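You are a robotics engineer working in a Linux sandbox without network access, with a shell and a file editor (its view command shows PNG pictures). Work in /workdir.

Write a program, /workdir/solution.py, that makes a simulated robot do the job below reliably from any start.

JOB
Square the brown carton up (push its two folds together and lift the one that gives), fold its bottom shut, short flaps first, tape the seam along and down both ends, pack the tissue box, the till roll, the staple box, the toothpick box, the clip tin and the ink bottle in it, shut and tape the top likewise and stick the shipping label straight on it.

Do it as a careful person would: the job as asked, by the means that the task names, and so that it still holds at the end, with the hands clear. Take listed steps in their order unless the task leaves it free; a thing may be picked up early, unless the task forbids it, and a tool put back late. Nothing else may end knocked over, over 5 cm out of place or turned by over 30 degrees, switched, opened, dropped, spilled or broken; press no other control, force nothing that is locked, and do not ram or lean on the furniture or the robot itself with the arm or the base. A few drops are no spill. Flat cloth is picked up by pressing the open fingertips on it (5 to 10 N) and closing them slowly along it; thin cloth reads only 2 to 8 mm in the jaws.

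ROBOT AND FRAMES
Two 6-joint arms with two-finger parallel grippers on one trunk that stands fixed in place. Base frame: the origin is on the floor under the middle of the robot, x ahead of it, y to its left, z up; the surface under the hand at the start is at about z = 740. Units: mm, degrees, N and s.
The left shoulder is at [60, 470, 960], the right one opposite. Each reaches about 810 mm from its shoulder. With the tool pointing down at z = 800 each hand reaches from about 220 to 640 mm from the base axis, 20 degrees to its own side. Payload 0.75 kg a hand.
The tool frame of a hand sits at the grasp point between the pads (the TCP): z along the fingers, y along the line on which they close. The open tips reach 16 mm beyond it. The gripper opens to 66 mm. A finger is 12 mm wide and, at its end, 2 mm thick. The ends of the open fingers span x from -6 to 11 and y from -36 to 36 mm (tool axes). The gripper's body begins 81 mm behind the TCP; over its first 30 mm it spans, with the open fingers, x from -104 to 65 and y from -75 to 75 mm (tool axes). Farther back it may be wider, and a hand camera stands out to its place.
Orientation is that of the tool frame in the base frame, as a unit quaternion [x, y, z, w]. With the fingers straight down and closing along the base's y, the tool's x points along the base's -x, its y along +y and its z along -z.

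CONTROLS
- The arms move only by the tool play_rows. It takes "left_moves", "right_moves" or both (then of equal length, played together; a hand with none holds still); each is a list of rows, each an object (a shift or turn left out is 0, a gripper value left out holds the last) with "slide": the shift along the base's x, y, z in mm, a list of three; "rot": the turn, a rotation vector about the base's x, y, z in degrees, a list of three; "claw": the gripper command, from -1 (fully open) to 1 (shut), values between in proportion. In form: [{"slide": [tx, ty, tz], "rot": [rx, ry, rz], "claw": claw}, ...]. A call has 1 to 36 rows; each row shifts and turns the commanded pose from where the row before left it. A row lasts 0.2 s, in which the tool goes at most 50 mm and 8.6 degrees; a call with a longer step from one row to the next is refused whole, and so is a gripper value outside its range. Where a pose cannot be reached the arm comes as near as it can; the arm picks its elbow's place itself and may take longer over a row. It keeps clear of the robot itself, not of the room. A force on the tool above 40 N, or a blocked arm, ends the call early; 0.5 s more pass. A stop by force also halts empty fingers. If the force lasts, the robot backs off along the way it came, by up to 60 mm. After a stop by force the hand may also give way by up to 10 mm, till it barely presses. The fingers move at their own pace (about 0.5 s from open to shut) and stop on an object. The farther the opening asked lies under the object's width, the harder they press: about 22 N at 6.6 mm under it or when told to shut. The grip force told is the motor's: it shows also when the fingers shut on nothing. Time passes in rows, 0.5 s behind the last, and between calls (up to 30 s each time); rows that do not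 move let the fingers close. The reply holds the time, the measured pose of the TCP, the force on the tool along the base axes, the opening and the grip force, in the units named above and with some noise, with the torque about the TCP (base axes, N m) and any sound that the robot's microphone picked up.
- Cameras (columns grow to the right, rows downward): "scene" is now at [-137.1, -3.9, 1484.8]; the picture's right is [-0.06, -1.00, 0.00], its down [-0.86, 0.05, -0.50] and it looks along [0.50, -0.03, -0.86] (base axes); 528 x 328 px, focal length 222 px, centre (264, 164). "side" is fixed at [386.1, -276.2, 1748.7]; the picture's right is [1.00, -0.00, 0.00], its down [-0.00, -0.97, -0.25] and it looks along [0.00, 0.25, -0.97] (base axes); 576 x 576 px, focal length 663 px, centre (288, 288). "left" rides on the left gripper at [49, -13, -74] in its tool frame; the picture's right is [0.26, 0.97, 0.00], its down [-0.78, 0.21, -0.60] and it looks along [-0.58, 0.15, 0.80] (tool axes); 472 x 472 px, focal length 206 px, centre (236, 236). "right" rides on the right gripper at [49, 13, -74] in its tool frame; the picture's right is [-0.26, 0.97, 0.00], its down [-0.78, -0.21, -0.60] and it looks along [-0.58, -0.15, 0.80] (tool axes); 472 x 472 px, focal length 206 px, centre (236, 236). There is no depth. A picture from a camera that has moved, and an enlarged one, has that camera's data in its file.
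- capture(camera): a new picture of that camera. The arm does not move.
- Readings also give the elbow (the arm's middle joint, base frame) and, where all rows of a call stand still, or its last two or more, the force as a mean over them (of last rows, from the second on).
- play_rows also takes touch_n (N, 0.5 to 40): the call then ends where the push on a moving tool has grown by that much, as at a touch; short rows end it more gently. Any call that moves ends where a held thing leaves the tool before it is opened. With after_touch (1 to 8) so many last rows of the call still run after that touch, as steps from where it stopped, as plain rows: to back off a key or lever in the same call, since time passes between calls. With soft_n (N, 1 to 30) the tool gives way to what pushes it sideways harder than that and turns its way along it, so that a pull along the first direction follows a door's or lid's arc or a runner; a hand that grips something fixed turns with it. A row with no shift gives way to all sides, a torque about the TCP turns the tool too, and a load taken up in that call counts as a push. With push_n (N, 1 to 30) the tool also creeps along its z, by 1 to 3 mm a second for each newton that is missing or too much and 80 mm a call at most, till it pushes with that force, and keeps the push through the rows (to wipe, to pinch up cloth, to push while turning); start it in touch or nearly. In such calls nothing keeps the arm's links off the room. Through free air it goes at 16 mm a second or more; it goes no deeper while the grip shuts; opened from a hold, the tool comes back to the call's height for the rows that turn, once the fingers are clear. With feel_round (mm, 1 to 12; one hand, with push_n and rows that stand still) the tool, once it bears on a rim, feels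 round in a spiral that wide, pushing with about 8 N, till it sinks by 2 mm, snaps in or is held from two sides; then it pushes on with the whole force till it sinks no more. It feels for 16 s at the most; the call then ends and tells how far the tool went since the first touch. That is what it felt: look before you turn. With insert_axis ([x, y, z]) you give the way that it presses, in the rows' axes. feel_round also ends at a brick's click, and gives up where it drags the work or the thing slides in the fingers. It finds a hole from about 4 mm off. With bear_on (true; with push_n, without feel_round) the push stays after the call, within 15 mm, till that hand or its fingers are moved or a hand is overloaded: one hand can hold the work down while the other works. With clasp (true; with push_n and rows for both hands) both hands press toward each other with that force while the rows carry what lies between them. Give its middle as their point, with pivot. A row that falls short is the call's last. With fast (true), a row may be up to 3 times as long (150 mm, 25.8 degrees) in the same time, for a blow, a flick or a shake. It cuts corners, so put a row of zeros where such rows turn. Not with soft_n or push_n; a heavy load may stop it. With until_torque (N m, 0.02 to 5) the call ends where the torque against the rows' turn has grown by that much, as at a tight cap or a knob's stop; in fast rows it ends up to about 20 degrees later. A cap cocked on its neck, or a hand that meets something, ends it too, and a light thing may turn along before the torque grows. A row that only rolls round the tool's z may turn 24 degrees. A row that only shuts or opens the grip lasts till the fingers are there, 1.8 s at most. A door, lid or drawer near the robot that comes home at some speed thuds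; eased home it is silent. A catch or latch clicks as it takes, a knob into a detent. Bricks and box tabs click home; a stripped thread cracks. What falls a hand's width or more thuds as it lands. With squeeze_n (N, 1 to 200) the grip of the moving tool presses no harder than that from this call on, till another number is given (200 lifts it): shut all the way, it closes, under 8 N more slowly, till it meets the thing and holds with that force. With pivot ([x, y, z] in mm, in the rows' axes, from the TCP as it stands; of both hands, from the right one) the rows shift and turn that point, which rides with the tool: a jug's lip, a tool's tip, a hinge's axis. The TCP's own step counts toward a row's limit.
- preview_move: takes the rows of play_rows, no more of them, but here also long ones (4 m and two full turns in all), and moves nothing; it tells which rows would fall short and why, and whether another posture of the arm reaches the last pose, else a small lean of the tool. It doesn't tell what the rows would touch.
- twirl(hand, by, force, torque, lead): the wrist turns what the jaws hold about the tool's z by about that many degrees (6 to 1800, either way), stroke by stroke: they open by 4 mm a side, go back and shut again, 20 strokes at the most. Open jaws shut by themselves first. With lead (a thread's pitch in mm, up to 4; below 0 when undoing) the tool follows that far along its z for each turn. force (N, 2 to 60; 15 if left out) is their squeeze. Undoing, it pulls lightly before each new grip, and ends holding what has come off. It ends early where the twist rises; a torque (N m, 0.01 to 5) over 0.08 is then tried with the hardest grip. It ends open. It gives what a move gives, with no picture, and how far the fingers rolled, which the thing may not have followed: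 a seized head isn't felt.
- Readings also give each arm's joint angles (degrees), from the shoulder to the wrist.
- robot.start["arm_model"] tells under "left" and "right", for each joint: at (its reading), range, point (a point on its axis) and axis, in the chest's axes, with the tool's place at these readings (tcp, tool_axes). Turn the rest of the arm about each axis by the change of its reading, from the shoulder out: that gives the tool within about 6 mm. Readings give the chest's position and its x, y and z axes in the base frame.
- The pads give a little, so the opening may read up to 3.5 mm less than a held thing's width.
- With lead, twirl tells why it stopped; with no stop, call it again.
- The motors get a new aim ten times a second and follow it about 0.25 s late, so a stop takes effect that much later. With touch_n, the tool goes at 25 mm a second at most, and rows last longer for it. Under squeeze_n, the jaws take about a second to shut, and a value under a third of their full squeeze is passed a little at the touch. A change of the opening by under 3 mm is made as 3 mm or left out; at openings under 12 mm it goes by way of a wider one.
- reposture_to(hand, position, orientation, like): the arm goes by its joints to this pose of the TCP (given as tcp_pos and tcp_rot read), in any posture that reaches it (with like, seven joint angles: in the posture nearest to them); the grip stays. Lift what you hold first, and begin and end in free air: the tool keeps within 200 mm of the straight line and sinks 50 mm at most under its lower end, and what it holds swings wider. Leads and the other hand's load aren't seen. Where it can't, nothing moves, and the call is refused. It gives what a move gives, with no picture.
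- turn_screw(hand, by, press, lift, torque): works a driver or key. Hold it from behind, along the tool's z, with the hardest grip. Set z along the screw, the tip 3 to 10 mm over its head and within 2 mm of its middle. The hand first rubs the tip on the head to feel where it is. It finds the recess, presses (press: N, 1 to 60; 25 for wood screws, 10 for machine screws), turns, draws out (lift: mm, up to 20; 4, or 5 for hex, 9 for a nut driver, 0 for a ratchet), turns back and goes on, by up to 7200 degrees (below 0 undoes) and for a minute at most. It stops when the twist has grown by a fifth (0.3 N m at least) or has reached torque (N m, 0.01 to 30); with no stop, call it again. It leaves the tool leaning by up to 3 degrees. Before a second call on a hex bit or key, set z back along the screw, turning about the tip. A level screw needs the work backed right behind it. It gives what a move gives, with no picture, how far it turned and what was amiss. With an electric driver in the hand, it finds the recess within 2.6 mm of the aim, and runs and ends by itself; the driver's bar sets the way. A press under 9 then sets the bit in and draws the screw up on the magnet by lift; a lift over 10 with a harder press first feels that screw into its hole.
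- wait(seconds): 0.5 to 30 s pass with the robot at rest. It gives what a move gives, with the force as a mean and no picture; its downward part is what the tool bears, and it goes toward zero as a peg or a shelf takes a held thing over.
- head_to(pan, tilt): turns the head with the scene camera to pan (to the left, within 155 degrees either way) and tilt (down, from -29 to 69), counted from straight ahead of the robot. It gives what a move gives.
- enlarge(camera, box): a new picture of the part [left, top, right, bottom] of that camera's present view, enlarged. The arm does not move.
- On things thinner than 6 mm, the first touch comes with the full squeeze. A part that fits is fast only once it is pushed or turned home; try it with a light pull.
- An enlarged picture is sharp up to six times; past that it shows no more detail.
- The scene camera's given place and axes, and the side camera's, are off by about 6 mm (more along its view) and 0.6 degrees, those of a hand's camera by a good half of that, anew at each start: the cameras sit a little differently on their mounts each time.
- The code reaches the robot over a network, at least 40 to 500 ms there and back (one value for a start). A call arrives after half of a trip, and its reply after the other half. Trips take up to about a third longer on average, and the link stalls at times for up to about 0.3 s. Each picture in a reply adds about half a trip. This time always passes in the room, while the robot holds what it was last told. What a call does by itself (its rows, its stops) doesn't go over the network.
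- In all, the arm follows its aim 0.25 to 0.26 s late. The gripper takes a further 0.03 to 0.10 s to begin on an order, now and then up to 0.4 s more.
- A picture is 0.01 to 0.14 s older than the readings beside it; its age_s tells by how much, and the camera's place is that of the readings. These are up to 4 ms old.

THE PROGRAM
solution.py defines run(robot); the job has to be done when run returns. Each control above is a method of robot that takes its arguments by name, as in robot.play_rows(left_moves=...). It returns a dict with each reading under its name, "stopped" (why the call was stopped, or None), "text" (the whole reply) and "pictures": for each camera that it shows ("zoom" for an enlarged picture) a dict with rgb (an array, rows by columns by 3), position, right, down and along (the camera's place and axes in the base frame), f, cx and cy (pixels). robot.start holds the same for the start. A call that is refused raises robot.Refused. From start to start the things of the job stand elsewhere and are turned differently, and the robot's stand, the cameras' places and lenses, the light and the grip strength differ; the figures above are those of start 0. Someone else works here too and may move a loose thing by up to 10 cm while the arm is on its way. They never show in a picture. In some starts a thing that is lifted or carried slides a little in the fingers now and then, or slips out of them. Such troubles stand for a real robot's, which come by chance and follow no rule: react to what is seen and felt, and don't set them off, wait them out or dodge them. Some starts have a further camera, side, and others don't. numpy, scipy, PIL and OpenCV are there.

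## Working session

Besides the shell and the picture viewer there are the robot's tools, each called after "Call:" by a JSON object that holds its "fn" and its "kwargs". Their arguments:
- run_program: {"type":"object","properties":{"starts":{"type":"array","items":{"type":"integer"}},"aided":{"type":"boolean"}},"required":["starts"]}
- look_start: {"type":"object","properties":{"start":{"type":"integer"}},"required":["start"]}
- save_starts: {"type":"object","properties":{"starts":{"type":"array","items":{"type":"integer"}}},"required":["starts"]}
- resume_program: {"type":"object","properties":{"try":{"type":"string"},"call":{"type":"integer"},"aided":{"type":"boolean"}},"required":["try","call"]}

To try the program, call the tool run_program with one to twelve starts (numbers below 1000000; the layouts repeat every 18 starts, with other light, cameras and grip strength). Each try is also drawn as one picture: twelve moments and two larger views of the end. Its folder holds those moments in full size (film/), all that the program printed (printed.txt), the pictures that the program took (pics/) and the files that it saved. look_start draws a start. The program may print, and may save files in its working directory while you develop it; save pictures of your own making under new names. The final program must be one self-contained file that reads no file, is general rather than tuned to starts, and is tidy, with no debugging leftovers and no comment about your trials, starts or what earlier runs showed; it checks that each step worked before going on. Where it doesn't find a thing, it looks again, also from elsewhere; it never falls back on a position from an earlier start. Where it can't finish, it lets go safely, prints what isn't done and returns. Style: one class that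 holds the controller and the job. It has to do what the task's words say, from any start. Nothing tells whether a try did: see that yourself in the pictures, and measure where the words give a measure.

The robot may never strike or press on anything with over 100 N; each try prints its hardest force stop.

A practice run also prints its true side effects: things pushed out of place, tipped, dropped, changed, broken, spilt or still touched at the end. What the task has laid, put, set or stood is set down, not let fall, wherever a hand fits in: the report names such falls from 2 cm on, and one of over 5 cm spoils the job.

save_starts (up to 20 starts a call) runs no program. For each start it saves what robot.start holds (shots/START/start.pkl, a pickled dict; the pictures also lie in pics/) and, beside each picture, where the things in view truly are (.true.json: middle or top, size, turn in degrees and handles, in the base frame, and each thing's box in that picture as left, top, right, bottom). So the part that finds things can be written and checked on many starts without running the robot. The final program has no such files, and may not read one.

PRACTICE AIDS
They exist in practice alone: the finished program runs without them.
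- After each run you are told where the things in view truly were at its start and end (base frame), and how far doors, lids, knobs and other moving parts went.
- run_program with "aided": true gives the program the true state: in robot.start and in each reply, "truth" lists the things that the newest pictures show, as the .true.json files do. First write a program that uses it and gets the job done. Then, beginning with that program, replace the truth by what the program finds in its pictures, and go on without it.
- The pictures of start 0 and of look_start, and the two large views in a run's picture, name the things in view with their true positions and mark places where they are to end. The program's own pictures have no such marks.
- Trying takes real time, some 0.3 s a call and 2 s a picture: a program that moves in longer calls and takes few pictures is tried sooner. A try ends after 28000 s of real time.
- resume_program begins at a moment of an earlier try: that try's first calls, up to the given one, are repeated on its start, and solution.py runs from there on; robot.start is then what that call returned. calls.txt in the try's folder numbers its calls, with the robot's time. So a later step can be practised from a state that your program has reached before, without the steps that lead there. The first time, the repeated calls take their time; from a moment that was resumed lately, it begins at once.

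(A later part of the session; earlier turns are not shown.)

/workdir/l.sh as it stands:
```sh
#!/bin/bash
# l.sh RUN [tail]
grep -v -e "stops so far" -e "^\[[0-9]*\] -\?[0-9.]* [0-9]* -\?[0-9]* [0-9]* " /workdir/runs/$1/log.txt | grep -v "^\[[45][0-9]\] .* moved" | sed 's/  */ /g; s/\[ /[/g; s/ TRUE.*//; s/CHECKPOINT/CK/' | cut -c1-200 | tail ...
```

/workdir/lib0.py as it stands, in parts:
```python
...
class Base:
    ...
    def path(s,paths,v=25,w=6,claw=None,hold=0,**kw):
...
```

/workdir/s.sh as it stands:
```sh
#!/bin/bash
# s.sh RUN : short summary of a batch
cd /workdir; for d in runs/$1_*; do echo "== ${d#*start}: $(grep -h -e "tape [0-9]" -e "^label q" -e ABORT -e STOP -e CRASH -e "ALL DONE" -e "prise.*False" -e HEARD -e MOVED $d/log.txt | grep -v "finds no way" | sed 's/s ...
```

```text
truly, at the start (base frame, mm): brown carton middle [505.0, -128.0, 742.0], turned -83.0 degrees; tissue box middle [419.0, 191.0, 768.0], turned 7.0 degrees; brown carton inside top [461.0, -133.0, 823.0], turned -83.0 degrees; till roll middle [437.0, 36.0, 776.0], turned -83.0 degrees; staple box middle [322.0, 180.0, 761.0], turned 7.0 degrees; toothpick box middle [340.0, 25.0, 763.0], turned 7.0 degrees; clip tin middle [331.0, 103.0, 762.0], turned -83.0 degrees; ink bottle middle [428.0, 114.0, 779.0], turned -83.0 degrees; shipping label middle [542.0, 127.0, 823.0], turned -83.0 degrees; brown carton front bottom flap middle [415.0, -139.0, 742.0], turned to 0.0 degrees (shut 90.0, open 0.0); brown carton left bottom flap middle [416.0, -113.0, 748.0], turned to 0.0 degrees (shut 90.0, open 0.0); brown carton back bottom flap middle [433.0, -298.0, 751.0], turned to 0.0 degrees (shut 90.0, open 0.0); brown carton left wall middle [502.0, -103.0, 748.0], turned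 to 2.0 degrees (shut 90.0, open 0.0); brown carton back wall middle [524.0, -287.0, 751.0], turned to 178.0 degrees (shut 90.0, open 0.0); goods board middle [462.0, 118.0, 744.0], turned -83.0 degrees; label feeder middle [567.0, 130.0, 785.0], turned -83.0 degrees
truly, at the end (base frame, mm): brown carton middle [450.0, -199.0, 792.0], turned -85.0 degrees; tissue box middle [401.0, -261.0, 767.0], turned -38.0 degrees; brown carton inside top [369.0, -206.0, 748.0], turned -85.0 degrees; till roll middle [405.0, -139.0, 776.0], turned -95.0 degrees; staple box middle [336.0, -162.0, 760.0], turned -42.0 degrees; toothpick box middle [337.0, -162.0, 788.0], turned 139.0 degrees; clip tin middle [400.0, -255.0, 801.0], turned 179.0 degrees; ink bottle middle [321.0, -220.0, 775.0], turned 34.0 degrees; shipping label middle [324.0, -186.0, 845.0], turned -176.0 degrees; red tape gun middle [484.0, -507.0, 777.0], turned -3.0 degrees; brown carton right top flap middle [375.0, -273.0, 839.0], turned to 89.9 degrees (shut 90.0, open 0.0); brown carton right wall middle [378.0, -313.0, 792.0], turned to 89.7 degrees (shut 90.0, open 0.0); tape gun board middle [495.0, -507.0, 744.0], turned -93.0 degrees; brown carton back top flap middle [328.0, -211.0, 843.0], turned to 90.2 degrees (shut 90.0, open 0.0); brown carton front top flap middle [410.0, -203.0, 843.0], turned to 90.1 degrees (shut 90.0, open 0.0); brown carton back wall middle [287.0, -214.0, 792.0], turned to 90.3 degrees (shut 90.0, open 0.0)
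truly, parts that move: brown carton front bottom flap turns from 90 (shut) to 0 (open) degrees: 0 at the start, -1.5 to 90.3 on the way, 90 at the end; brown carton left bottom flap turns from 90 (shut) to 0 (open) degrees: 0 at the start, 0 to 97 on the way, 89.7 at the end; brown carton back bottom flap turns from 90 (shut) to 0 (open) degrees: 0 at the start, -6.5 to 90.3 on the way, 90 at the end; brown carton left wall turns from 90 (shut) to 0 (open) degrees: 2 at the start, 2 to 135 on the way, 89.7 at the end; brown carton back wall turns from 90 (shut) to 0 (open) degrees: 178 at the start, 45 to 178 on the way, 90.3 at the end; brown carton right bottom flap turns from 90 (shut) to 0 (open) degrees: -0 at the start, -0 to 102.7 on the way, 89.8 at the end; brown carton left top flap turns from 90 (shut) to 0 (open) degrees: 0 at the start, -2.5 to 97.9 on the way, 89.9 at the end; brown carton front top flap turns from 90 (shut) to 0 (open) degrees: 0 at the start, -3.5 to 90.3 on the way, 90.1 at the end

start 517: the program ran to its end; ended at 1891 s after 1048 calls; force stops 0; side effects: none; picture: runs/160_start517/film.png
truly, at the start (base frame, mm): brown carton middle [510.0, -205.0, 742.0], turned -99.0 degrees; tissue box middle [664.0, 107.0, 768.0], turned -115.0 degrees; brown carton inside top [466.0, -198.0, 823.0], turned -99.0 degrees; till roll middle [522.0, 172.0, 776.0], turned 155.0 degrees; staple box middle [704.0, 195.0, 761.0], turned -115.0 degrees; toothpick box middle [563.0, 260.0, 763.0], turned -115.0 degrees; clip tin middle [634.0, 228.0, 762.0], turned 155.0 degrees; ink bottle middle [593.0, 139.0, 779.0], turned 155.0 degrees; shipping label middle [545.0, 35.0, 823.0], turned 155.0 degrees; brown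 carton left bottom flap middle [427.0, -167.0, 748.0], turned to 0.0 degrees (shut 90.0, open 0.0); brown carton front bottom flap middle [420.0, -191.0, 742.0], turned to 0.0 degrees (shut 90.0, open 0.0); brown carton left wall middle [514.0, -180.0, 748.0], turned to 2.0 degrees (shut 90.0, open 0.0); label feeder middle [534.0, 11.0, 785.0], turned 155.0 degrees; brown carton back bottom flap middle [396.0, -349.0, 751.0], turned to 0.0 degrees (shut 90.0, open 0.0); brown carton left top flap middle [600.0, -194.0, 748.0], turned to 0.0 degrees (shut 90.0, open 0.0); brown carton back wall middle [486.0, -363.0, 751.0], turned to 178.0 degrees (shut 90.0, open 0.0)
truly, at the end (base frame, mm): brown carton middle [470.0, -209.0, 792.0], turned -91.0 degrees; tissue box middle [414.0, -262.0, 767.0], turned 136.0 degrees; brown carton inside top [388.0, -208.0, 748.0], turned -91.0 degrees; till roll middle [428.0, -151.0, 776.0], turned -160.0 degrees; staple box middle [362.0, -162.0, 760.0], turned -48.0 degrees; toothpick box middle [362.0, -160.0, 788.0], turned -49.0 degrees; clip tin middle [411.0, -261.0, 801.0], turned 21.0 degrees; ink bottle middle [340.0, -216.0, 775.0], turned -67.0 degrees; shipping label middle [352.0, -174.0, 845.0], turned 179.0 degrees; red tape gun middle [452.0, -593.0, 777.0], turned 14.0 degrees; brown carton right top flap middle [386.0, -277.0, 839.0], turned to 90.0 degrees (shut 90.0, open 0.0); brown carton right wall middle [387.0, -317.0, 792.0], turned to 88.0 degrees (shut 90.0, open 0.0); tape gun board middle [471.0, -596.0, 744.0], turned -76.0 degrees; brown carton back top flap middle [347.0, -213.0, 843.0], turned to 90.3 degrees (shut 90.0, open 0.0); brown carton front top flap middle [429.0, -208.0, 843.0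], turned to 90.2 degrees (shut 90.0, open 0.0); brown carton back wall middle [306.0, -212.0, 792.0], turned to 92.0 degrees (shut 90.0, open 0.0)
truly, parts that move: brown carton left bottom flap turns from 90 (shut) to 0 (open) degrees: 0 at the start, -0.6 to 96.8 on the way, 89.7 at the end; brown carton front bottom flap turns from 90 (shut) to 0 (open) degrees: 0 at the start, -1.5 to 90.3 on the way, 90 at the end; brown carton left wall turns from 90 (shut) to 0 (open) degrees: 2 at the start, 2 to 135 on the way, 88 at the end; brown carton back bottom flap turns from 90 (shut) to 0 (open) degrees: 0 at the start, -7.6 to 90.3 on the way, 90 at the end; brown carton left top flap turns from 90 (shut) to 0 (open) degrees: 0 at the start, -1.7 to 100 on the way, 90 at the end; brown carton back wall turns from 90 (shut) to 0 (open) degrees: 178 at the start, 45 to 178 on the way, 92 at the end; brown carton back top flap turns from 90 (shut) to 0 (open) degrees: 0 at the start, 0 to 90.3 on the way, 90.3 at the end; brown carton right bottom flap turns from 90 (shut) to 0 (open) degrees: -0 at the start, -0 to 105.7 on the way, 89.7 at the end

start 523: the program ran to its end; ended at 1344 s after 837 calls; force stops 0; side effects: none; picture: runs/160_start523/film.png
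truly, at the start (base frame, mm): tissue box middle [415.0, 258.0, 768.0], turned 2.0 degrees; brown carton inside top [443.0, -63.0, 823.0], turned -111.0 degrees; till roll middle [421.0, 102.0, 776.0], turned -88.0 degrees; staple box middle [318.0, 254.0, 761.0], turned 2.0 degrees; toothpick box middle [325.0, 98.0, 763.0], turned 2.0 degrees; clip tin middle [321.0, 176.0, 762.0], turned -88.0 degrees; ink bottle middle [418.0, 180.0, 779.0], turned -88.0 degrees; shipping label middle [533.0, 184.0, 823.0], turned -88.0 degrees; brown carton back bottom flap middle [341.0, -194.0, 751.0], turned to 0.0 degrees (shut 90.0, open 0.0); brown carton front bottom flap middle [400.0, -46.0, 742.0], turned to 0.0 degrees (shut 90.0, open 0.0); brown carton left bottom flap middle [413.0, -24.0, 748.0], turned to 0.0 degrees (shut 90.0, open 0.0); brown carton back wall middle [426.0, -228.0, 751.0], turned to 178.0 degrees (shut 90.0, open 0.0); goods board middle [453.0, 181.0, 744.0], turned -88.0 degrees; brown carton left wall middle [494.0, -56.0, 748.0], turned to 2.0 degrees (shut 90.0, open 0.0); label feeder middle [559.0, 185.0, 785.0], turned -88.0 degrees; brown carton back top flap middle [511.0, -261.0, 751.0], turned to 0.0 degrees (shut 90.0, open 0.0)
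truly, at the end (base frame, mm): brown carton middle [459.0, -196.0, 792.0], turned -85.0 degrees; till roll middle [412.0, -138.0, 776.0], turned -100.0 degrees; staple box middle [350.0, -158.0, 760.0], turned -42.0 degrees; toothpick box middle [352.0, -160.0, 788.0], turned 139.0 degrees; clip tin middle [412.0, -253.0, 801.0], turned 12.0 degrees; shipping label middle [334.0, -182.0, 845.0], turned -176.0 degrees; red tape gun middle [502.0, -480.0, 777.0], turned 2.0 degrees; brown carton right top flap middle [383.0, -270.0, 839.0], turned to 90.0 degrees (shut 90.0, open 0.0); brown carton right wall middle [387.0, -311.0, 792.0], turned to 89.4 degrees (shut 90.0, open 0.0); tape gun board middle [514.0, -484.0, 744.0], turned -88.0 degrees; brown carton back top flap middle [337.0, -209.0, 843.0], turned to 90.3 degrees (shut 90.0, open 0.0); brown carton front top flap middle [419.0, -200.0, 843.0], turned to 90.2 degrees (shut 90.0, open 0.0); brown carton back wall middle [296.0, -212.0, 792.0], turned to 90.6 degrees (shut 90.0, open 0.0)
truly, parts that move: brown carton back bottom flap turns from 90 (shut) to 0 (open) degrees: 0 at the start, -7.1 to 90.3 on the way, 90 at the end; brown carton front bottom flap turns from 90 (shut) to 0 (open) degrees: 0 at the start, -1.5 to 90.3 on the way, 90 at the end; brown carton left bottom flap turns from 90 (shut) to 0 (open) degrees: 0 at the start, -0.4 to 95.9 on the way, 89.7 at the end; brown carton back wall turns from 90 (shut) to 0 (open) degrees: 178 at the start, 45 to 178 on the way, 90.6 at the end; brown carton left wall turns from 90 (shut) to 0 (open) degrees: 2 at the start, 2 to 135 on the way, 89.4 at the end; brown carton back top flap turns from 90 (shut) to 0 (open) degrees: 0 at the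 start, -0.4 to 90.3 on the way, 90.3 at the end; brown carton right bottom flap turns from 90 (shut) to 0 (open) degrees: -0 at the start, -0 to 105.8 on the way, 89.8 at the end; brown carton left top flap turns from 90 (shut) to 0 (open) degrees: 0 at the start, -2.8 to 99.4 on the way, 90 at the end

start 520: the program ran to its end; ended at 1341 s after 881 calls; force stops 0; side effects: none; picture: runs/160_start520/film.png
truly, at the start (base frame, mm): tissue box middle [549.0, 166.0, 768.0], turned -105.0 degrees; brown carton inside top [495.0, -169.0, 823.0], turned -109.0 degrees; till roll middle [398.0, 206.0, 776.0], turned 165.0 degrees; staple box middle [574.0, 259.0, 761.0], turned -105.0 degrees; toothpick box middle [423.0, 300.0, 763.0], turned -105.0 degrees; clip tin middle [499.0, 279.0, 762.0], turned 165.0 degrees; ink bottle middle [473.0, 186.0, 779.0], turned 165.0 degrees; shipping label middle [443.0, 75.0, 823.0], turned 165.0 degrees; label feeder middle [437.0, 50.0, 785.0], turned 165.0 degrees; goods board middle [464.0, 152.0, 744.0], turned 165.0 degrees; brown carton left bottom flap middle [463.0, -131.0, 748.0], turned to 0.0 degrees (shut 90.0, open 0.0); brown carton front bottom flap middle [451.0, -154.0, 742.0], turned to 0.0 degrees (shut 90.0, open 0.0); brown carton back bottom flap middle [400.0, -306.0, 751.0], turned to 0.0 degrees (shut 90.0, open 0.0); brown carton left wall middle [545.0, -159.0, 748.0], turned to 2.0 degrees (shut 90.0, open 0.0); brown carton back wall middle [487.0, -335.0, 751.0], turned to 178.0 degrees (shut 90.0, open 0.0); brown carton left top flap middle [628.0, -187.0, 748.0], turned to 0.0 degrees (shut 90.0, open 0.0)
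truly, at the end (base frame, mm): brown carton middle [484.0, -205.0, 792.0], turned -91.0 degrees; tissue box middle [429.0, -259.0, 767.0], turned -44.0 degrees; brown carton inside top [402.0, -203.0, 748.0], turned -91.0 degrees; till roll middle [443.0, -148.0, 776.0], turned 51.0 degrees; staple box middle [374.0, -160.0, 760.0], turned 132.0 degrees; toothpick box middle [377.0, -157.0, 788.0], turned 131.0 degrees; clip tin middle [426.0, -259.0, 801.0], turned 131.0 degrees; ink bottle middle [353.0, -210.0, 775.0], turned -109.0 degrees; shipping label middle [364.0, -192.0, 845.0], turned 179.0 degrees; brown carton right top flap middle [399.0, -272.0, 839.0], turned to 90.0 degrees (shut 90.0, open 0.0); brown carton right wall middle [399.0, -313.0, 792.0], turned to 87.9 degrees (shut 90.0, open 0.0); red tape gun middle [515.0, -565.0, 777.0], turned 11.0 degrees; tape gun board middle [530.0, -568.0, 744.0], turned -79.0 degrees; brown carton back top flap middle [361.0, -208.0, 843.0], turned to 90.3 degrees (shut 90.0, open 0.0); brown carton front top flap middle [443.0, -204.0, 843.0], turned to 90.2 degrees (shut 90.0, open 0.0); brown carton back wall middle [320.0, -207.0, 792.0], turned to 92.1 degrees (shut 90.0, open 0.0)
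truly, parts that move: brown carton left bottom flap turns from 90 (shut) to 0 (open) degrees: 0 at the start, -0.2 to 95.1 on the way, 89.7 at the end; brown carton front bottom flap turns from 90 (shut) to 0 (open) degrees: 0 at the start, -2.5 to 90.3 on the way, 90 at the end; brown carton back bottom flap turns from 90 (shut) to 0 (open) degrees: 0 at the start, -7.8 to 90.3 on the way, 90 at the end; brown carton left wall turns from 90 (shut) to 0 (open) degrees: 2 at the start, 2 to 135 on the way, 87.9 at the end; brown carton back wall turns from 90 (shut) to 0 (open) degrees: 178 at the start, 45 to 178 on the way, 92.1 at the end; brown carton left top flap turns from 90 (shut) to 0 (open) degrees: 0 at the start, -2.7 to 96 on the way, 90 at the end; brown carton back top flap turns from 90 (shut) to 0 (open) degrees: 0 at the start, 0 to 90.3 on the way, 90.3 at the end; brown carton right bottom flap turns from 90 (shut) to 0 (open) degrees: -0 at the start, -0 to 105.9 on the way, 89.8 at the end

start 521: the program ran to its end; ended at 1260 s after 804 calls; force stops 0; side effects: none; picture: runs/160_start521/film.png
truly, at the start (base frame, mm): tissue box middle [423.0, 228.0, 768.0], turned 3.0 degrees; brown carton inside top [447.0, -116.0, 823.0], turned -88.0 degrees; till roll middle [431.0, 73.0, 776.0], turned -87.0 degrees; staple box middle [326.0, 223.0, 761.0], turned 3.0 degrees; toothpick box middle [334.0, 68.0, 763.0], turned 3.0 degrees; clip tin middle [330.0, 146.0, 762.0], turned -87.0 degrees; ink bottle middle [427.0, 150.0, 779.0], turned -87.0 degrees; shipping label middle [541.0, 156.0, 823.0], turned -87.0 degrees; goods board middle [462.0, 152.0, 744.0], turned -87.0 degrees; brown carton left bottom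 flap middle [404.0, -92.0, 748.0], turned to 0.0 degrees (shut 90.0, open 0.0); brown carton front bottom flap middle [401.0, -118.0, 742.0], turned to 0.0 degrees (shut 90.0, open 0.0); brown carton back bottom flap middle [406.0, -277.0, 751.0], turned to 0.0 degrees (shut 90.0, open 0.0); label feeder middle [567.0, 158.0, 785.0], turned -87.0 degrees; brown carton left wall middle [491.0, -89.0, 748.0], turned to 2.0 degrees (shut 90.0, open 0.0); brown carton back wall middle [498.0, -274.0, 751.0], turned to 178.0 degrees (shut 90.0, open 0.0); brown carton left top flap middle [579.0, -86.0, 748.0], turned to 0.0 degrees (shut 90.0, open 0.0)
truly, at the end (base frame, mm): brown carton middle [456.0, -199.0, 792.0], turned -88.0 degrees; tissue box middle [406.0, -257.0, 767.0], turned -41.0 degrees; brown carton inside top [374.0, -201.0, 748.0], turned -88.0 degrees; till roll middle [413.0, -146.0, 776.0], turned -104.0 degrees; staple box middle [348.0, -159.0, 760.0], turned 134.0 degrees; toothpick box middle [346.0, -157.0, 788.0], turned 134.0 degrees; clip tin middle [402.0, -258.0, 801.0], turned 172.0 degrees; ink bottle middle [319.0, -210.0, 775.0], turned -23.0 degrees; shipping label middle [333.0, -190.0, 845.0], turned -178.0 degrees; red tape gun middle [494.0, -485.0, 777.0], turned -8.0 degrees; brown carton right top flap middle [375.0, -270.0, 839.0], turned to 90.0 degrees (shut 90.0, open 0.0); brown carton right wall middle [377.0, -311.0, 792.0], turned to 88.0 degrees (shut 90.0, open 0.0); tape gun board middle [511.0, -492.0, 744.0], turned -97.0 degrees; brown carton back top flap middle [333.0, -208.0, 843.0], turned to 90.2 degrees (shut 90.0, open 0.0); brown carton front top flap middle [415.0, -200.0, 843.0], turned to 90.2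 degrees (shut 90.0, open 0.0); brown carton back wall middle [292.0, -209.0, 792.0], turned to 92.0 degrees (shut 90.0, open 0.0)
truly, parts that move: brown carton left bottom flap turns from 90 (shut) to 0 (open) degrees: 0 at the start, -0.4 to 98.7 on the way, 89.7 at the end; brown carton front bottom flap turns from 90 (shut) to 0 (open) degrees: 0 at the start, -1.5 to 90.3 on the way, 90 at the end; brown carton back bottom flap turns from 90 (shut) to 0 (open) degrees: 0 at the start, -6.4 to 90.3 on the way, 90 at the end; brown carton left wall turns from 90 (shut) to 0 (open) degrees: 2 at the start, 2 to 135 on the way, 88 at the end; brown carton back wall turns from 90 (shut) to 0 (open) degrees: 178 at the start, 45 to 178 on the way, 92 at the end; brown carton left top flap turns from 90 (shut) to 0 (open) degrees: 0 at the start, -2.7 to 94.6 on the way, 89.9 at the end; brown carton right bottom flap turns from 90 (shut) to 0 (open) degrees: -0 at the start, -0.1 to 101.3 on the way, 89.8 at the end; brown carton front top flap turns from 90 (shut) to 0 (open) degrees: 0 at the start, -6 to 90.3 on the way, 90.2 at the end

start 518: the program ran to its end; ended at 1377 s after 865 calls; force stops 0; side effects: none; picture: runs/160_start518/film.png
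truly, at the start (base frame, mm): brown carton middle [451.0, -82.0, 742.0], turned -97.0 degrees; tissue box middle [400.0, 284.0, 768.0], turned 33.0 degrees; brown carton inside top [406.0, -76.0, 823.0], turned -97.0 degrees; till roll middle [484.0, 153.0, 776.0], turned -57.0 degrees; staple box middle [319.0, 232.0, 761.0], turned 33.0 degrees; toothpick box middle [402.0, 101.0, 763.0], turned 33.0 degrees; clip tin middle [361.0, 166.0, 762.0], turned -57.0 degrees; ink bottle middle [442.0, 218.0, 779.0], turned -57.0 degrees; shipping label middle [539.0, 280.0, 823.0], turned -57.0 degrees; brown carton left bottom flap middle [367.0, -46.0, 748.0], turned to 0.0 degrees (shut 90.0, open 0.0); brown carton front bottom flap middle [360.0, -70.0, 742.0], turned to 0.0 degrees (shut 90.0, open 0.0); goods board middle [472.0, 237.0, 744.0], turned -57.0 degrees; brown carton left wall middle [454.0, -57.0, 748.0], turned to 2.0 degrees (shut 90.0, open 0.0); label feeder middle [561.0, 294.0, 785.0], turned -57.0 degrees; brown carton back bottom flap middle [339.0, -229.0, 751.0], turned to 0.0 degrees (shut 90.0, open 0.0); brown carton back wall middle [430.0, -241.0, 751.0], turned to 178.0 degrees (shut 90.0, open 0.0)
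truly, at the end (base frame, mm): brown carton middle [456.0, -195.0, 792.0], turned -86.0 degrees; tissue box middle [407.0, -251.0, 767.0], turned 140.0 degrees; till roll middle [407.0, -134.0, 776.0], turned 129.0 degrees; toothpick box middle [344.0, -154.0, 788.0], turned 137.0 degrees; clip tin middle [403.0, -249.0, 801.0], turned 62.0 degrees; ink bottle middle [329.0, -208.0, 775.0], turned -109.0 degrees; shipping label middle [330.0, -180.0, 845.0], turned -177.0 degrees; red tape gun middle [413.0, -465.0, 777.0], turned -18.0 degrees; tape gun board middle [428.0, -472.0, 744.0], turned -108.0 degrees; brown carton right top flap middle [378.0, -267.0, 839.0], turned to 90.0 degrees (shut 90.0, open 0.0); brown carton right wall middle [381.0, -307.0, 792.0], turned to 89.7 degrees (shut 90.0, open 0.0); brown carton back top flap middle [333.0, -204.0, 843.0], turned to 90.2 degrees (shut 90.0, open 0.0); brown carton front top flap middle [415.0, -198.0, 843.0], turned to 90.2 degrees (shut 90.0, open 0.0); brown carton back wall middle [292.0, -206.0, 792.0], turned to 90.3 degrees (shut 90.0, open 0.0); label feeder middle [562.0, 296.0, 785.0], turned -58.0 degrees
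truly, parts that move: brown carton left bottom flap turns from 90 (shut) to 0 (open) degrees: 0 at the start, -0.8 to 99.7 on the way, 89.7 at the end; brown carton front bottom flap turns from 90 (shut) to 0 (open) degrees: 0 at the start, -1.5 to 90.3 on the way, 90 at the end; brown carton left wall turns from 90 (shut) to 0 (open) degrees: 2 at the start, 2 to 135 on the way, 89.7 at the end; brown carton back bottom flap turns from 90 (shut) to 0 (open) degrees: 0 at the start, -6.4 to 90.3 on the way, 90 at the end; brown carton back wall turns from 90 (shut) to 0 (open) degrees: 178 at the start, 45 to 178 on the way, 90.3 at the end; brown carton right bottom flap turns from 90 (shut) to 0 (open) degrees: -0 at the start, -0 to 99.8 on the way, 89.8 at the end; brown carton left top flap turns from 90 (shut) to 0 (open) degrees: 0 at the start, -3.5 to 97.6 on the way, 90 at the end; brown carton front top flap turns from 90 (shut) to 0 (open) degrees: 0 at the start, -4.3 to 90.3 on the way, 90.2 at the end
```

```bash
cd /workdir && ./s.sh 160
```

```text
== 510: [366] T 666667665 999987767;[386] STOP  2 (right) left;[784] T 444444431 988655643;label q=0.85 at [-16 -41] yaw -0.2;ALL DONE; nw=3
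== 511: [129] STOP  2 (right) left;[330] T 987667655 998765554;[404] STOP  6 (left) left;A: a thing has slipped out of the left hand ['pack', 'pack_next', 'pass_on', 'carry'];[825] T 666567662 887776665;label q=0.82 at [-23 -41] yaw 1.1;ALL DONE; nw=6
== 512: [127] STOP  1 (right) left;[328] T 799999999 997665544;[347] STOP  1 (right) left;[808] T 565555555 998887776;label q=0.82 at [-27 -44] yaw -0.2;ALL DONE; nw=6
== 513: [324] T 445555666 999999999;[362] closer left staple box MOVED q=0.59;A: the staple box has been moved ['pack', 'pack_next', 'pass_on', 'carry'];[619] STOP  6 (left) left;A: a thing has slipped out of the left hand ['pack', 'pack_next', 'pass_on', 'carry'];A: the ink bottle is not to be seen ['account_for', 'find_good', 'seek', 'seek'];CRASH RuntimeError('the ink bottle is not to be seen') [('pack', 2128), ('account_for', 2121), ('find_good', 1211), ('se; nw=7
== 514: [158] STOP  1 (right) left;[365] T 344555541 999999999;[385] STOP  1 (right) left;A: the fingers miss the toothpick box ['pack', 'pack_next', 'stow', 'carry'];[811] T 433333334 999999999;label q=0.82 at [-15 -43] yaw -0.2;ALL DONE; nw=3
== 515: [127] STOP  1 (right) left;[330] T 555555666 765443333;[348] STOP  3 (right) left;[913] T 444444444 556666666;label q=0.82 at [-35 -41] yaw -0.2;ALL DONE; nw=20
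== 516: [135] STOP  2 (right) left;[328] T 555555431 999877656;[348] STOP  2 (right) left;[629] STOP  6 (right) left;A: a thing has slipped out of the right hand ['attempt', 'take_gun', 'follow', 'follow'];[746] T 767656566 889899999;label q=0.79 at [-25 -43] yaw -1.0;ALL DONE; nw=3
== 517: [137] STOP  3 (right) left;[340] T 667767778 876555455;[360] STOP  1 (right) left;[714] closer left till roll MOVED q=0.00;A: the till roll has been moved ['pack', 'pack_next', 'pass_on', 'carry'];[1000] T 766545441 987665555;label q=0.83 at [-37 -36] yaw -0.6;ALL DONE; nw=31
== 518: [147] STOP  2 (right) left;[352] T 445555555 999999989;[371] STOP  2 (right) left;[813] T 877777667 999988877;label q=0.83 at [-24 -43] yaw -1.0;ALL DONE; nw=5
== 520: [340] T 444555555 433333333;[360] STOP  3 (right) left;[434] closer left toothpick box MOVED q=0.16;A: the toothpick box has been moved ['pack', 'pack_next', 'pass_on', 'carry'];[832] T 665444433 776777888;label q=0.82 at [-14 -39] yaw 1.1;ALL DONE; nw=7
== 521: [136] STOP  2 (right) left;[336] T 455555554 999876665;[354] STOP  2 (right) left;[755] T 444445455 766666666;label q=0.82 at [-16 -41] yaw 0.3;ALL DONE; nw=3
== 523: prise 1.3 False ground -0.3 dent 9;[330] ABORT InterruptedError('no tape comes off the gun');A: no tape comes off the gun ['tape', 'tape_seam', 'tape_seam', 'lay_tape'];[331] HEARD snap;[350] T 455555555 655554441;[369] STOP  3 (right) left;[789] T 777777741 544556666;label q=0.80 at [-26 -42] yaw -1.3;ALL DONE; nw=4
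```

```bash
cd /workdir && ./l.sh 160_start513 14; sed -n '/def views/,/def fit_box/p' src/4_look.py; sed -n '/def seek/,/def make_sure/p' src/4_look.py; ls runs/160_start513/v_06*
```

```text
[469] tissue box [556 154 8 0] q=0.36 moved 0 err [-1 -3 0] z 748 tilt 0
 ABORT suppressed the right hand finds no way to carry the tissue box ['pack_next', 'stow', 'carry', 'plan_carry']
[474] closer l tiss [3 6 -1 -6] q=0.51
 ABORT suppressed the right hand finds no way to carry the clip tin ['pack_next', 'stow', 'carry', 'plan_carry']
[523] closer l clip [3 5 0 -6] q=0.55
 ABORT suppressed the right hand finds no way to carry the till roll ['pack_next', 'stow', 'carry', 'plan_carry']
[569] closer l till [-1 6 0 -5] q=0.73
 ABORT suppressed the right hand finds no way to carry the ink bottle ['pack_next', 'stow', 'carry', 'plan_carry']
 [619] STOP stopped in row 6 (left hand): the held thing left the tool; the commanded pose is now the measured one
[619] RESYNC left [0. -0.6 0.1 0.3 0.3 0.2]
[619] RESYNC right [-0.9 0.7 -0.8 0.3 0.1 -0.6]
 ABORT suppressed a thing has slipped out of the left hand ['pack', 'pack_next', 'pass_on', 'carry']
 ABORT suppressed the ink bottle is not to be seen ['account_for', 'find_good', 'seek', 'seek']
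CRASH RuntimeError('the ink bottle is not to be seen') [('pack', 2128), ('account_for', 2121), ('find_good', 1211), ('seek', 2396), ('seek', 1151), ('search', 1171)]
    def views(self, near, reach):
        """Views in which to look for a thing: where it should be, all over the table, and from the idle hands."""
        yield self.zoom(near, reach)
        for y in sorted((200, -150, -500), key=lambda y: abs(y - near[1])):
            yield self.zoom(vec(470, y, TABLE + 50), 280)
        for h in HANDS:
            if np.abs(self.posture[h] - PARK).max() < 1:
                view = self.glance(h, vec(400, -260 * side(h), 1130), vec(470, -200 * side(h), TABLE))
                self.park(h)
                yield view

    def locate(self, name, view, shape, guesses, spread, tint=None):
        """The best fit of a thing's shape from some guesses. The other things and the arms may hide it."""
        solids = solids_of(b for other, bs in self.things.items() if other not in ("table", "sheet", name) for b in bs)
        balls = np.vstack([arm_balls(h, self.joints(h), self.foot[h], hand_balls(h, self.opening(h))) for h in HANDS])
        fits = (fit(view, shape, guess, spread, tint, (solids, balls)) for guess in guesses)
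        return max(fits, key=first, default=(0.0, None, 0.0))

    def seek(self, name, near, *looks):
        """The place of a thing; where that is not near its known one, a second look is aimed at it."""
        place = self.search(name, near, *looks)
        return place if norm(place[:2] - near[:2]) < 50 else self.search(name, place, *looks)

    def search(self, name, near, shapes, resting, colours):
        """The place of a thing that rests on the table, and the number of its shape.

        Its shapes, the likeliest first, are its solids, the marks at which it shows its colour, and the yaws to try."""
        for view in self.views(vec(*near[:2], MAT + 30), 170):
            tint, fits = likeness(view, *colours), []
            for k, (solids, marks, yaws) in enumerate(shapes):
                level = resting(*near[:3])[0][2] + marks[0][2]
                for spot in [p for p in spots(view, tint, level) if self.edge - 20 < p[0] < 790][:20]:
                    guesses = [(*(spot - Rz(yaw) @ mark)[:2], yaw) for mark, yaw in product(marks, yaws)]
                    quality, place, _ = self.locate(name, view, lambda x: posed(solids, *resting(*x)), guesses,
                                                    (8, 8, 12 if len(yaws) > 1 else 0.01), tint)
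                    enough = ENOUGH.get(name, 0.38 if k else 0.33)
                    if quality > enough and self.plausible(name, view, corners(posed(solids, *resting(*place)))):
                        fits.append((quality - 0.04 * (k > 0) - norm(place[:2] - near[:2]) / 3000, vec(*place, k)))
            if fits:
                return max(fits, key=first)[1]
        raise Trouble(f"the {name} is not to be seen")

    def plausible(self, name, view, points):
        """Whether a thing with these corners is well within a view, on the table and not inside another."""
        middle, blocks = points.mean(0), [b for other, bs in self.things.items() if other != name for b in bs]
        return (shown(view, project(view, points)).mean() > 0.9 and middle[0] > self.edge - 5
                and gaps(np.array([(*middle, 5)]), blocks)[0] > 0)

    def floor(self, x, y):
        """The height of the table, or of a board on it, at a place or at many."""
        boards = [b for name, bs in self.things.items() if name.endswith("board") for b in bs]
        off = gaps(np.column_stack(np.broadcast_arrays(x, y, MAT - 4, 0)), boards) > 0 if boards else np.zeros_like(x)
        return np.where(off, TABLE, MAT).reshape(np.shape(x))

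    def on_floor(self, x, y, yaw):
        return vec(x, y, self.floor(x, y)), Rz(yaw)

    def lying_gun(self, x, y, yaw):
        """The pose in which the gun comes to rest at a place; over a board's edge it tilts."""
        sole = GUN_SOLE @ Rz(yaw).T + (x, y, 0)
        heights = (self.floor(*sole.T[:2]) - sole[:, 2] - SLOPES @ GUN_SOLE[:, :2].T).max(1)
        k = np.argmin(heights + SLOPES @ GUN_MIDDLE[:2])
        return vec(x, y, heights[k]), Rz(yaw) @ axes(vec(*-SLOPES[k], 1), Y)

    def find_label(self):
        self.label = self.seek("label", self.label, [([LABEL, FEEDER], [(0, 0, 0)], ALL_ROUND)],
                               lambda x, y, yaw: (vec(x, y, FEED), Rz(yaw)), ["white"])[:3]
        x, y, _ = self.label + Rz(self.label[2]) @ (0, 27, 0)
        self.things["label"] = [standing(x, y, self.label[2], (120, 116, FEED - MAT), MAT),
                                standing(*self.label, (76, 114, 1), FEED)]

    def find_gun(self):
        self.gun = self.seek("tape gun", self.gun, [(GUN, [REEL + 24 * Z], ALL_ROUND)], self.lying_gun, ["red"])[:3]
        self.things["tape gun"] = gun_blocks(*self.lying_gun(*self.gun))

    def find_good(self, name):
        """Finds one of the goods; after a slip or two misses, also how it lies."""
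        good = GOODS[name]
        forms = [good] + tumbled(good) if self.doubt[name] > 1 else [self.forms[name]]
        shapes = [good_shape(form) for form in forms]
        x, y, yaw, k = self.seek(name, self.goods[name], shapes, self.on_floor, good_colours(good))
        self.forms[name] = forms[int(k)]
        self.note_good(name, vec(x, y, yaw, self.floor(x, y)))

    def note_good(self, name, place):
        self.goods[name], self.things[name] = place, good_blocks(self.forms[name], *place)

    def look_closer(self, h, name, place):
        """How far one of the goods is off a place, as the hand over it sees it."""
        view, good = self.see(h), self.forms[name]
        guesses = [place + (0, 0, 0, up) for up in (-5, 0, 5)]
        quality, x, _ = self.locate(name, view, lambda x: at_place(good_solids(good), *x), guesses,
                                    (5, 5, 0.01 if is_round(good) else 4, 3), likeness(view, *good_colours(good)))
        if quality < 0.27 or norm(x - place) > 18:
            raise Moved(f"the {name} has been moved")
        return x - place

    def find_board(self, name, near, size):
        view, board = self.zoom(vec(*near[:2], MAT), 220), slab(0, 0, *size, 0, MAT - TABLE)
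        _, place, _ = self.locate(name, view, lambda x: at_place([board], *x, TABLE), [near], (14, 14, 6),
                                  likeness(view, "card", "grey"))
        self.things[name] = [standing(*place, (*size, MAT - TABLE))]

    def fit_box(self, view, box, shifts=(0,), turns=(0,), spread=(12, 12, 5, 5, 6)):
    def seek(self, name, near, *looks):
        """The place of a thing; where that is not near its known one, a second look is aimed at it."""
        place = self.search(name, near, *looks)
        return place if norm(place[:2] - near[:2]) < 50 else self.search(name, place, *looks)

    def search(self, name, near, shapes, resting, colours):
        """The place of a thing that rests on the table, and the number of its shape.

        Its shapes, the likeliest first, are its solids, the marks at which it shows its colour, and the yaws to try."""
        for view in self.views(vec(*near[:2], MAT + 30), 170):
            tint, fits = likeness(view, *colours), []
            for k, (solids, marks, yaws) in enumerate(shapes):
                level = resting(*near[:3])[0][2] + marks[0][2]
                for spot in [p for p in spots(view, tint, level) if self.edge - 20 < p[0] < 790][:20]:
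                    guesses = [(*(spot - Rz(yaw) @ mark)[:2], yaw) for mark, yaw in product(marks, yaws)]
                    quality, place, _ = self.locate(name, view, lambda x: posed(solids, *resting(*x)), guesses,
                                                    (8, 8, 12 if len(yaws) > 1 else 0.01), tint)
                    enough = ENOUGH.get(name, 0.38 if k else 0.33)
                    if quality > enough and self.plausible(name, view, corners(posed(solids, *resting(*place)))):
                        fits.append((quality - 0.04 * (k > 0) - norm(place[:2] - near[:2]) / 3000, vec(*place, k)))
            if fits:
                return max(fits, key=first)[1]
        raise Trouble(f"the {name} is not to be seen")

    def plausible(self, name, view, points):
        """Whether a thing with these corners is well within a view, on the table and not inside another."""
        middle, blocks = points.mean(0), [b for other, bs in self.things.items() if other != name for b in bs]
        return (shown(view, project(view, points)).mean() > 0.9 and middle[0] > self.edge - 5
                and gaps(np.array([(*middle, 5)]), blocks)[0] > 0)

    def floor(self, x, y):
        """The height of the table, or of a board on it, at a place or at many."""
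        boards = [b for name, bs in self.things.items() if name.endswith("board") for b in bs]
        off = gaps(np.column_stack(np.broadcast_arrays(x, y, MAT - 4, 0)), boards) > 0 if boards else np.zeros_like(x)
        return np.where(off, TABLE, MAT).reshape(np.shape(x))

    def on_floor(self, x, y, yaw):
        return vec(x, y, self.floor(x, y)), Rz(yaw)

    def lying_gun(self, x, y, yaw):
        """The pose in which the gun comes to rest at a place; over a board's edge it tilts."""
        sole = GUN_SOLE @ Rz(yaw).T + (x, y, 0)
        heights = (self.floor(*sole.T[:2]) - sole[:, 2] - SLOPES @ GUN_SOLE[:, :2].T).max(1)
        k = np.argmin(heights + SLOPES @ GUN_MIDDLE[:2])
        return vec(x, y, heights[k]), Rz(yaw) @ axes(vec(*-SLOPES[k], 1), Y)

    def find_label(self):
        self.label = self.seek("label", self.label, [([LABEL, FEEDER], [(0, 0, 0)], ALL_ROUND)],
                               lambda x, y, yaw: (vec(x, y, FEED), Rz(yaw)), ["white"])[:3]
        x, y, _ = self.label + Rz(self.label[2]) @ (0, 27, 0)
        self.things["label"] = [standing(x, y, self.label[2], (120, 116, FEED - MAT), MAT),
                                standing(*self.label, (76, 114, 1), FEED)]

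    def find_gun(self):
        self.gun = self.seek("tape gun", self.gun, [(GUN, [REEL + 24 * Z], ALL_ROUND)], self.lying_gun, ["red"])[:3]
        self.things["tape gun"] = gun_blocks(*self.lying_gun(*self.gun))

    def find_good(self, name):
        """Finds one of the goods; after a slip or two misses, also how it lies."""
        good = GOODS[name]
        forms = [good] + tumbled(good) if self.doubt[name] > 1 else [self.forms[name]]
        shapes = [good_shape(form) for form in forms]
        x, y, yaw, k = self.seek(name, self.goods[name], shapes, self.on_floor, good_colours(good))
        self.forms[name] = forms[int(k)]
        self.note_good(name, vec(x, y, yaw, self.floor(x, y)))

    def note_good(self, name, place):
        self.goods[name], self.things[name] = place, good_blocks(self.forms[name], *place)

    def look_closer(self, h, name, place):
        """How far one of the goods is off a place, as the hand over it sees it."""
        view, good = self.see(h), self.forms[name]
        guesses = [place + (0, 0, 0, up) for up in (-5, 0, 5)]
        quality, x, _ = self.locate(name, view, lambda x: at_place(good_solids(good), *x), guesses,
                                    (5, 5, 0.01 if is_round(good) else 4, 3), likeness(view, *good_colours(good)))
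        if quality < 0.27 or norm(x - place) > 18:
            raise Moved(f"the {name} has been moved")
        return x - place

    def find_board(self, name, near, size):
        view, board = self.zoom(vec(*near[:2], MAT), 220), slab(0, 0, *size, 0, MAT - TABLE)
        _, place, _ = self.locate(name, view, lambda x: at_place([board], *x, TABLE), [near], (14, 14, 6),
                                  likeness(view, "card", "grey"))
        self.things[name] = [standing(*place, (*size, MAT - TABLE))]

    def fit_box(self, view, box, shifts=(0,), turns=(0,), spread=(12, 12, 5, 5, 6)):
        guesses = [measures(box) + (*off, 0, 0, 0, 0, 0) for off in product(shifts, shifts, turns)]
        spread = (*spread[:4], *[0.01 if lies(box) else spread[4]] * 4)
        quality, x, length = self.locate("carton", view, lambda x: solids_of(panels(remeasured(box, *x))), guesses,
                                         spread, likeness(view, "card", "grey"))
        return quality, remeasured(box, *x), length

    def find_box(self, *or_else, flaps=()):
        """Finds the carton as it is expected, or else in one of some other attitudes; some flaps may stand anyhow."""
        for view in self.views(self.box.middle, 215):
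            for shifts, turns, enough in (((-8, 8), [0], 0.52), (range(-100, 101, 50), (-25, 0, 25), 0.4)):
                fits = [self.fit_box(view, box, shifts, turns) for box in (self.box, *or_else)]
                quality, box, length = max(fits, key=first)
                for k, fold in product(flaps, (0, 20, 38, 56, 88)):
                    other = self.fit_box(view, folded(box, k, fold), spread=(3, 3, 2, 2, 6))
                    if other[2] > length + (35 if k == BACK else 80):
                        quality, box, length = other
                if quality > enough:
                    self.box = box
                    return self.expect(*box.upper)
        raise Trouble("the carton is not to be seen")

    def find_flat(self, *or_else):
        self.box = lying(*self.flat, self.box.corner)
        self.find_box(*(lying(*self.flat, corner) for corner in or_else))
        self.flat = vec(*panels(self.box)[0][1][:2], heading(self.box.R[:, 0]))

    def make_sure(self, name, find):
runs/160_start513/v_0611_box.pkl
runs/160_start513/v_0612_seek.pkl
runs/160_start513/v_0615_closer.pkl
runs/160_start513/v_0622_box.pkl
runs/160_start513/v_0632_seek.pkl
runs/160_start513/v_0645_seek.pkl
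```

```bash
cd /workdir && sed -n '/def berth/,$p' src/8_pack.py
```

```text
    def berth(self, name):
        (along, across, yaw), on = GOODS[name].berth, GOODS[name].on
        foot = TABLE + 2 * BOARD + (self.forms[on].size[2] if on else 0)
        return vec(*self.on_top(along, across)[:2], heading(self.box.R[:, 0]) + yaw, foot)

    def stow(self, name):
        if self.forms[name].tumble[1]:
            raise NoWay(f"the {name} has fallen over")
        self.carry("right", name, [(0, self.berth(name))], [STOWING_TILT], Z * (TABLE + 205 - self.berth(name)[3]))
        self.packed.append(name)
        del self.things[name]

    def pack_next(self):
        """Stows the next of the goods, or else does what brings that nearer."""
        name, *later = (name for name in GOODS if name not in self.packed)
        around = sorted((self.between(name, self.goods[other]), other) for other in later)
        steps = [(self.stow, name), (self.pass_on, "left", name), (self.pass_on, "right", name), (self.draw_near, name)]
        for step, *args in steps + [(self.set_aside, other, name, gap) for gap, other in around if gap < 210]:
            with suppress(NoWay):
                return step(*args)
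        raise Trouble(f"no hand reaches the {name}")

    def in_carton(self, name):
        """Whether the right hand sees the colour of one of the goods in the open carton."""
        view = self.glance("right", self.on_top(0, 0, 250), self.box.middle)
        self.park("right")
        places = spots(view, likeness(view, *good_colours(GOODS[name])), TABLE + 40)
        return any((np.abs((p - self.box.middle) @ self.box.R) < (LONG, SHORT, FLAP)).all() for p in places)

    def account_for(self, name):
        """Finds one of the goods that is still to be packed; it may be upset, or have slipped into the carton."""
        with suppress(Trouble):
            return self.find_good(name)
        if self.doubt[name] and self.in_carton(name):
            return self.packed.append(name)
        self.doubt[name] = 2
        self.find_good(name)

    def pack(self):
        for _ in range(30):
            self.park(*HANDS)
            self.find_box()
            for name in GOODS.keys() - self.packed:
                self.account_for(name)
            if len(self.packed) == len(GOODS):
                return
            self.bring(PACKING_PLACE)
            with suppress(Moved):
                self.pack_next()
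        raise Trouble("the goods do not stay in the fingers")
```

```bash
cd /workdir && sed -n '1,/def berth/p' src/8_pack.py | sed -n '/def turn_over/,$p' | tail -n +9; sed -n '/def glance/,/^$/p' src/4_look.py; python3 - <<'E'
import cv2, numpy as np, glob, os
fs=sorted(glob.glob('runs/160_start513/pics/*.png'),key=lambda f:int(os.path.basename(f).split('_')[0]))[-6:]
ims=[]
for f in fs:
    im=cv2.resize(cv2.imread(f),(430,430),interpolation=cv2.INTER_AREA); cv2.putText(im,os.path.basename(f),(4,14),0,0.5,(0,255,255),1); ims.append(im)
cv2.imwrite('out/m.png',np.vstack([np.hstack(ims[i:i+3]) for i in range(0,6,3)]))
E
```

```text
    def grasps(self, name, place, slew=0):
        """A thing's place with each yaw at which the jaws can take it, or slew it round a little, and the cost."""
        if is_round(self.forms[name]):
            return [(0, place + (0, 0, spin, 0)) for spin in range(0, 360, 20)]
        spins = [0] if slew and name == "ink bottle" else (0, 180)
        return [(abs(off) * 2, place + (0, 0, spin + off, 0)) for spin in spins for off in {-slew, 0, slew}]

    def plan_carry(self, h, name, ends, tilts, rise):
        """The places at which a hand takes and leaves one of the goods, and its tilt; the ends are (cost, place)."""
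        shape, good, ways = self.things.pop(name), self.forms[name], []
        grasps = self.grasps(name, self.goods[name], slew=0.7 * (66 - good.width) * (len(tilts) > 1))
        where = dict(want=14, least=3, touching=("table", "goods board"))
        for tilt in tilts:
            takes = [(cost, [take, moved(take, 85 * Z)], place)
                     for cost, place in grasps for take in [taking(good, *place, tilt)]]
            a, start = self.rate(h, takes, opening=min(66, good.width + 26), **where)
            headlong = 40 * (good.tumble[1] > 0 and not rights(good, tilt))
            puts = [(cost + headlong * cos(place[2] - heading(put[0] - shoulder(h))), [moved(put, rise), put], place)
                    for cost, place in ends if a < np.inf for put in [putting(good, *place, tilt)]]
            b, end = self.rate(h, puts, opening=good.width + 9, **where)
            ways.append((a + b + abs(tilt) / 5 - 200 * rights(good, tilt), start, end, tilt))
        self.things[name] = shape
        cost, *way = min(ways, key=first)
        if cost == np.inf:
            raise NoWay(f"the {h} hand finds no way to carry the {name}")
        return way

    def take(self, h, name, place, tilt):
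        """Lifts one of the goods; tells the pose in which it was gripped."""
        good = self.forms[name]
        take, jaws = taking(good, *place, tilt), min(66, good.width + 26)
        self.go(h, moved(take, 60 * Z), jaws)
        self.move(h, *moved(take, (good.depth + 25) * Z), step=15)
        self.doubt[name] += 1
        place = place + self.look_closer(h, name, self.goods[name])
        self.doubt[name] += 1
        take = taking(good, *place, tilt)
        self.move(h, *moved(take, (good.depth + 9) * Z), step=15)
        self.settle(h)
        free = not self.move(h, *take, step=9) and norm(self.pose(h)[0] - take[0]) < 8
        if free:
            self.settle(h, within=2.5, tries=1)
        if not free or abs(self.grip(h, 0, 10) + 1 - good.width) > 5:
            self.grip(h, jaws)
            self.shift(h, 60 * Z, step=15)
            raise Moved(f"the fingers miss the {name}")
        del self.things[name]
        self.held[h] = carried(good_balls(good, *place), -take[0] @ take[1], take[1].T)
        self.move(h, *moved(take, 85 * Z), step=15)
        return take

    def put(self, h, name, pose, rise):
        self.move(h, *moved(pose, 22 * Z), step=15)
        self.settle(h)
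        self.move(h, *pose, step=6)
        self.unload(h)
        width = self.forms[name].width
        arrived = self.opening(h) > width - 8
        self.grip(h, width + 9)
        self.shift(h, rise, step=15)
        if not arrived:
            raise Moved(f"the {name} has slipped out of the hand")
        self.doubt[name] = 0

    def carry(self, h, name, ends, tilts=(-48, -36, -25, -12, 0, 15, 30, 40, 48), rise=70 * Z):
        """Takes one of the goods to the best of some places."""
        start, end, tilt = self.plan_carry(h, name, ends, tilts, rise)
        put, take = putting(self.forms[name], *end, tilt), self.take(h, name, start, tilt)
        try:
            self.go(h, moved(put, rise))
        except Trouble:
            self.go(h, moved(take, 85 * Z))
            self.put(h, name, take, 70 * Z)
            self.note_good(name, start)
            raise
        self.settle(h, within=3)
        self.put(h, name, put, rise)
        if rights(self.forms[name], tilt):
            self.forms[name] = GOODS[name]
        self.note_good(name, end)

    def pass_on(self, h, name):
        """Sets one of the goods down beside the carton, as the right hand can take it."""
        good, spots = GOODS[name], []
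        for along, across in product(range(-170, -261, -15), range(-150, 61, 30)):
            x, y, _ = self.on_top(along, across)
            if x > self.edge + 60 and self.floor_room([(0, 0)], (x, y, 0), name) > good.size[0] / 2 + 15:
                for yaw in range(0, 360, 20):
                    qs = [self.inverse("right", *taking(good, x, y, yaw, TABLE + up, STOWING_TILT)) for up in (0, 85)]
                    if min(map(slack, qs)) > 4:
                        room = self.room("right", qs, 66, ("table", name)).min()
                        spots.append((max(0, 25 - room) ** 2 / 5 + max(0, 20 - slack(qs[0])), vec(x, y, yaw, TABLE)))
        if is_round(good):
            spots = {tuple(spot[:2]): (cost, spot) for cost, spot in sorted(spots, key=first, reverse=True)}.values()
        spins = range(0, 360, 20 if is_round(good) else 180)
        self.carry(h, name, [(cost, spot + (0, 0, spin, 0)) for cost, spot in spots if cost < 80 for spin in spins])

    def set_aside(self, name, wanted, gap):
        """The left hand takes one of the goods away from another, to the free part of the table."""
        spots = [(x, y) for x, y in product(self.edge + np.arange(110, 330, 30), range(330, 481, 30))
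                 if self.floor_room([(0, 0)], (x, y, 0), name) > 55 and self.between(wanted, (x, y)) > gap + 50]
        self.carry("left", name, [(-min(260, self.between(wanted, spot)) / 5, vec(*spot, yaw, TABLE))
                                  for spot in spots for yaw in (-30, 0, 30, 150, 180, 210)])

    def between(self, name, place):
        return norm(self.goods[name][:2] - place[:2])

    def draw_near(self, name):
        """Presses the left fingertips on a far box and draws it toward the arm."""
        (x, y, yaw, foot), (a, b, c), ways = self.goods[name], self.forms[name].size, []
        out = vec(x, y, 0) - shoulder("left")
        C, rim = Rz(heading(out)), border(a / 2, b / 2)
        for aside, tilt in product(range(-45, 46, 15), (36, 44, 52)) if norm(out[:2]) > 590 and c <= b else ():
            spot, by = vec(x, y, foot + c) + C[:, 0] * (b / 2 - 14), -50 * C @ Rz(aside)[:, 0]
            if min(self.floor_room(rim, (x, y, yaw) + by * k, name, "goods board") for k in (0.5, 1, 1.3)) > 2:
                poses = [tip_at(spot + d, C @ leaning(X, tilt, Y), HEEL) for d in (45 * Z, 0, by, by + 45 * Z)]
                uneven = np.std([self.floor(*(x, y) + by[:2] + Rz(yaw)[:2, :2] @ p) for p in rim])
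                ways.append((tilt / 5 + abs(aside) / 10 + 3 * uneven, poses, poses))
        poses = self.choose("left", f"draw the {name}", ways, least=3, opening=6,
                            touching=(name, "goods board", "table"))
        self.go("left", poses[0], 6)
        self.settle("left")
        off = self.look_closer("left", name, self.goods[name])[[0, 1, 3]]
        self.move("left", *moved(poses[1], off), step=8)
        self.push["left"] = -6 * Z - 2 * C[:, 0]
        self.stay("left")
        self.move("left", *moved(poses[2], off), step=6, hold=1)
        self.ease()
        self.move("left", *poses[3])

    def berth(self, name):
    def glance(self, h, eye, target):
        ways = [(0, [pose], pose) for roll in range(0, 360, 30) for pose in [self.eye_pose(h, eye, target, roll)]]
        self.go(h, self.choose(h, "have a look", ways), 66)
        return self.see(h)
```

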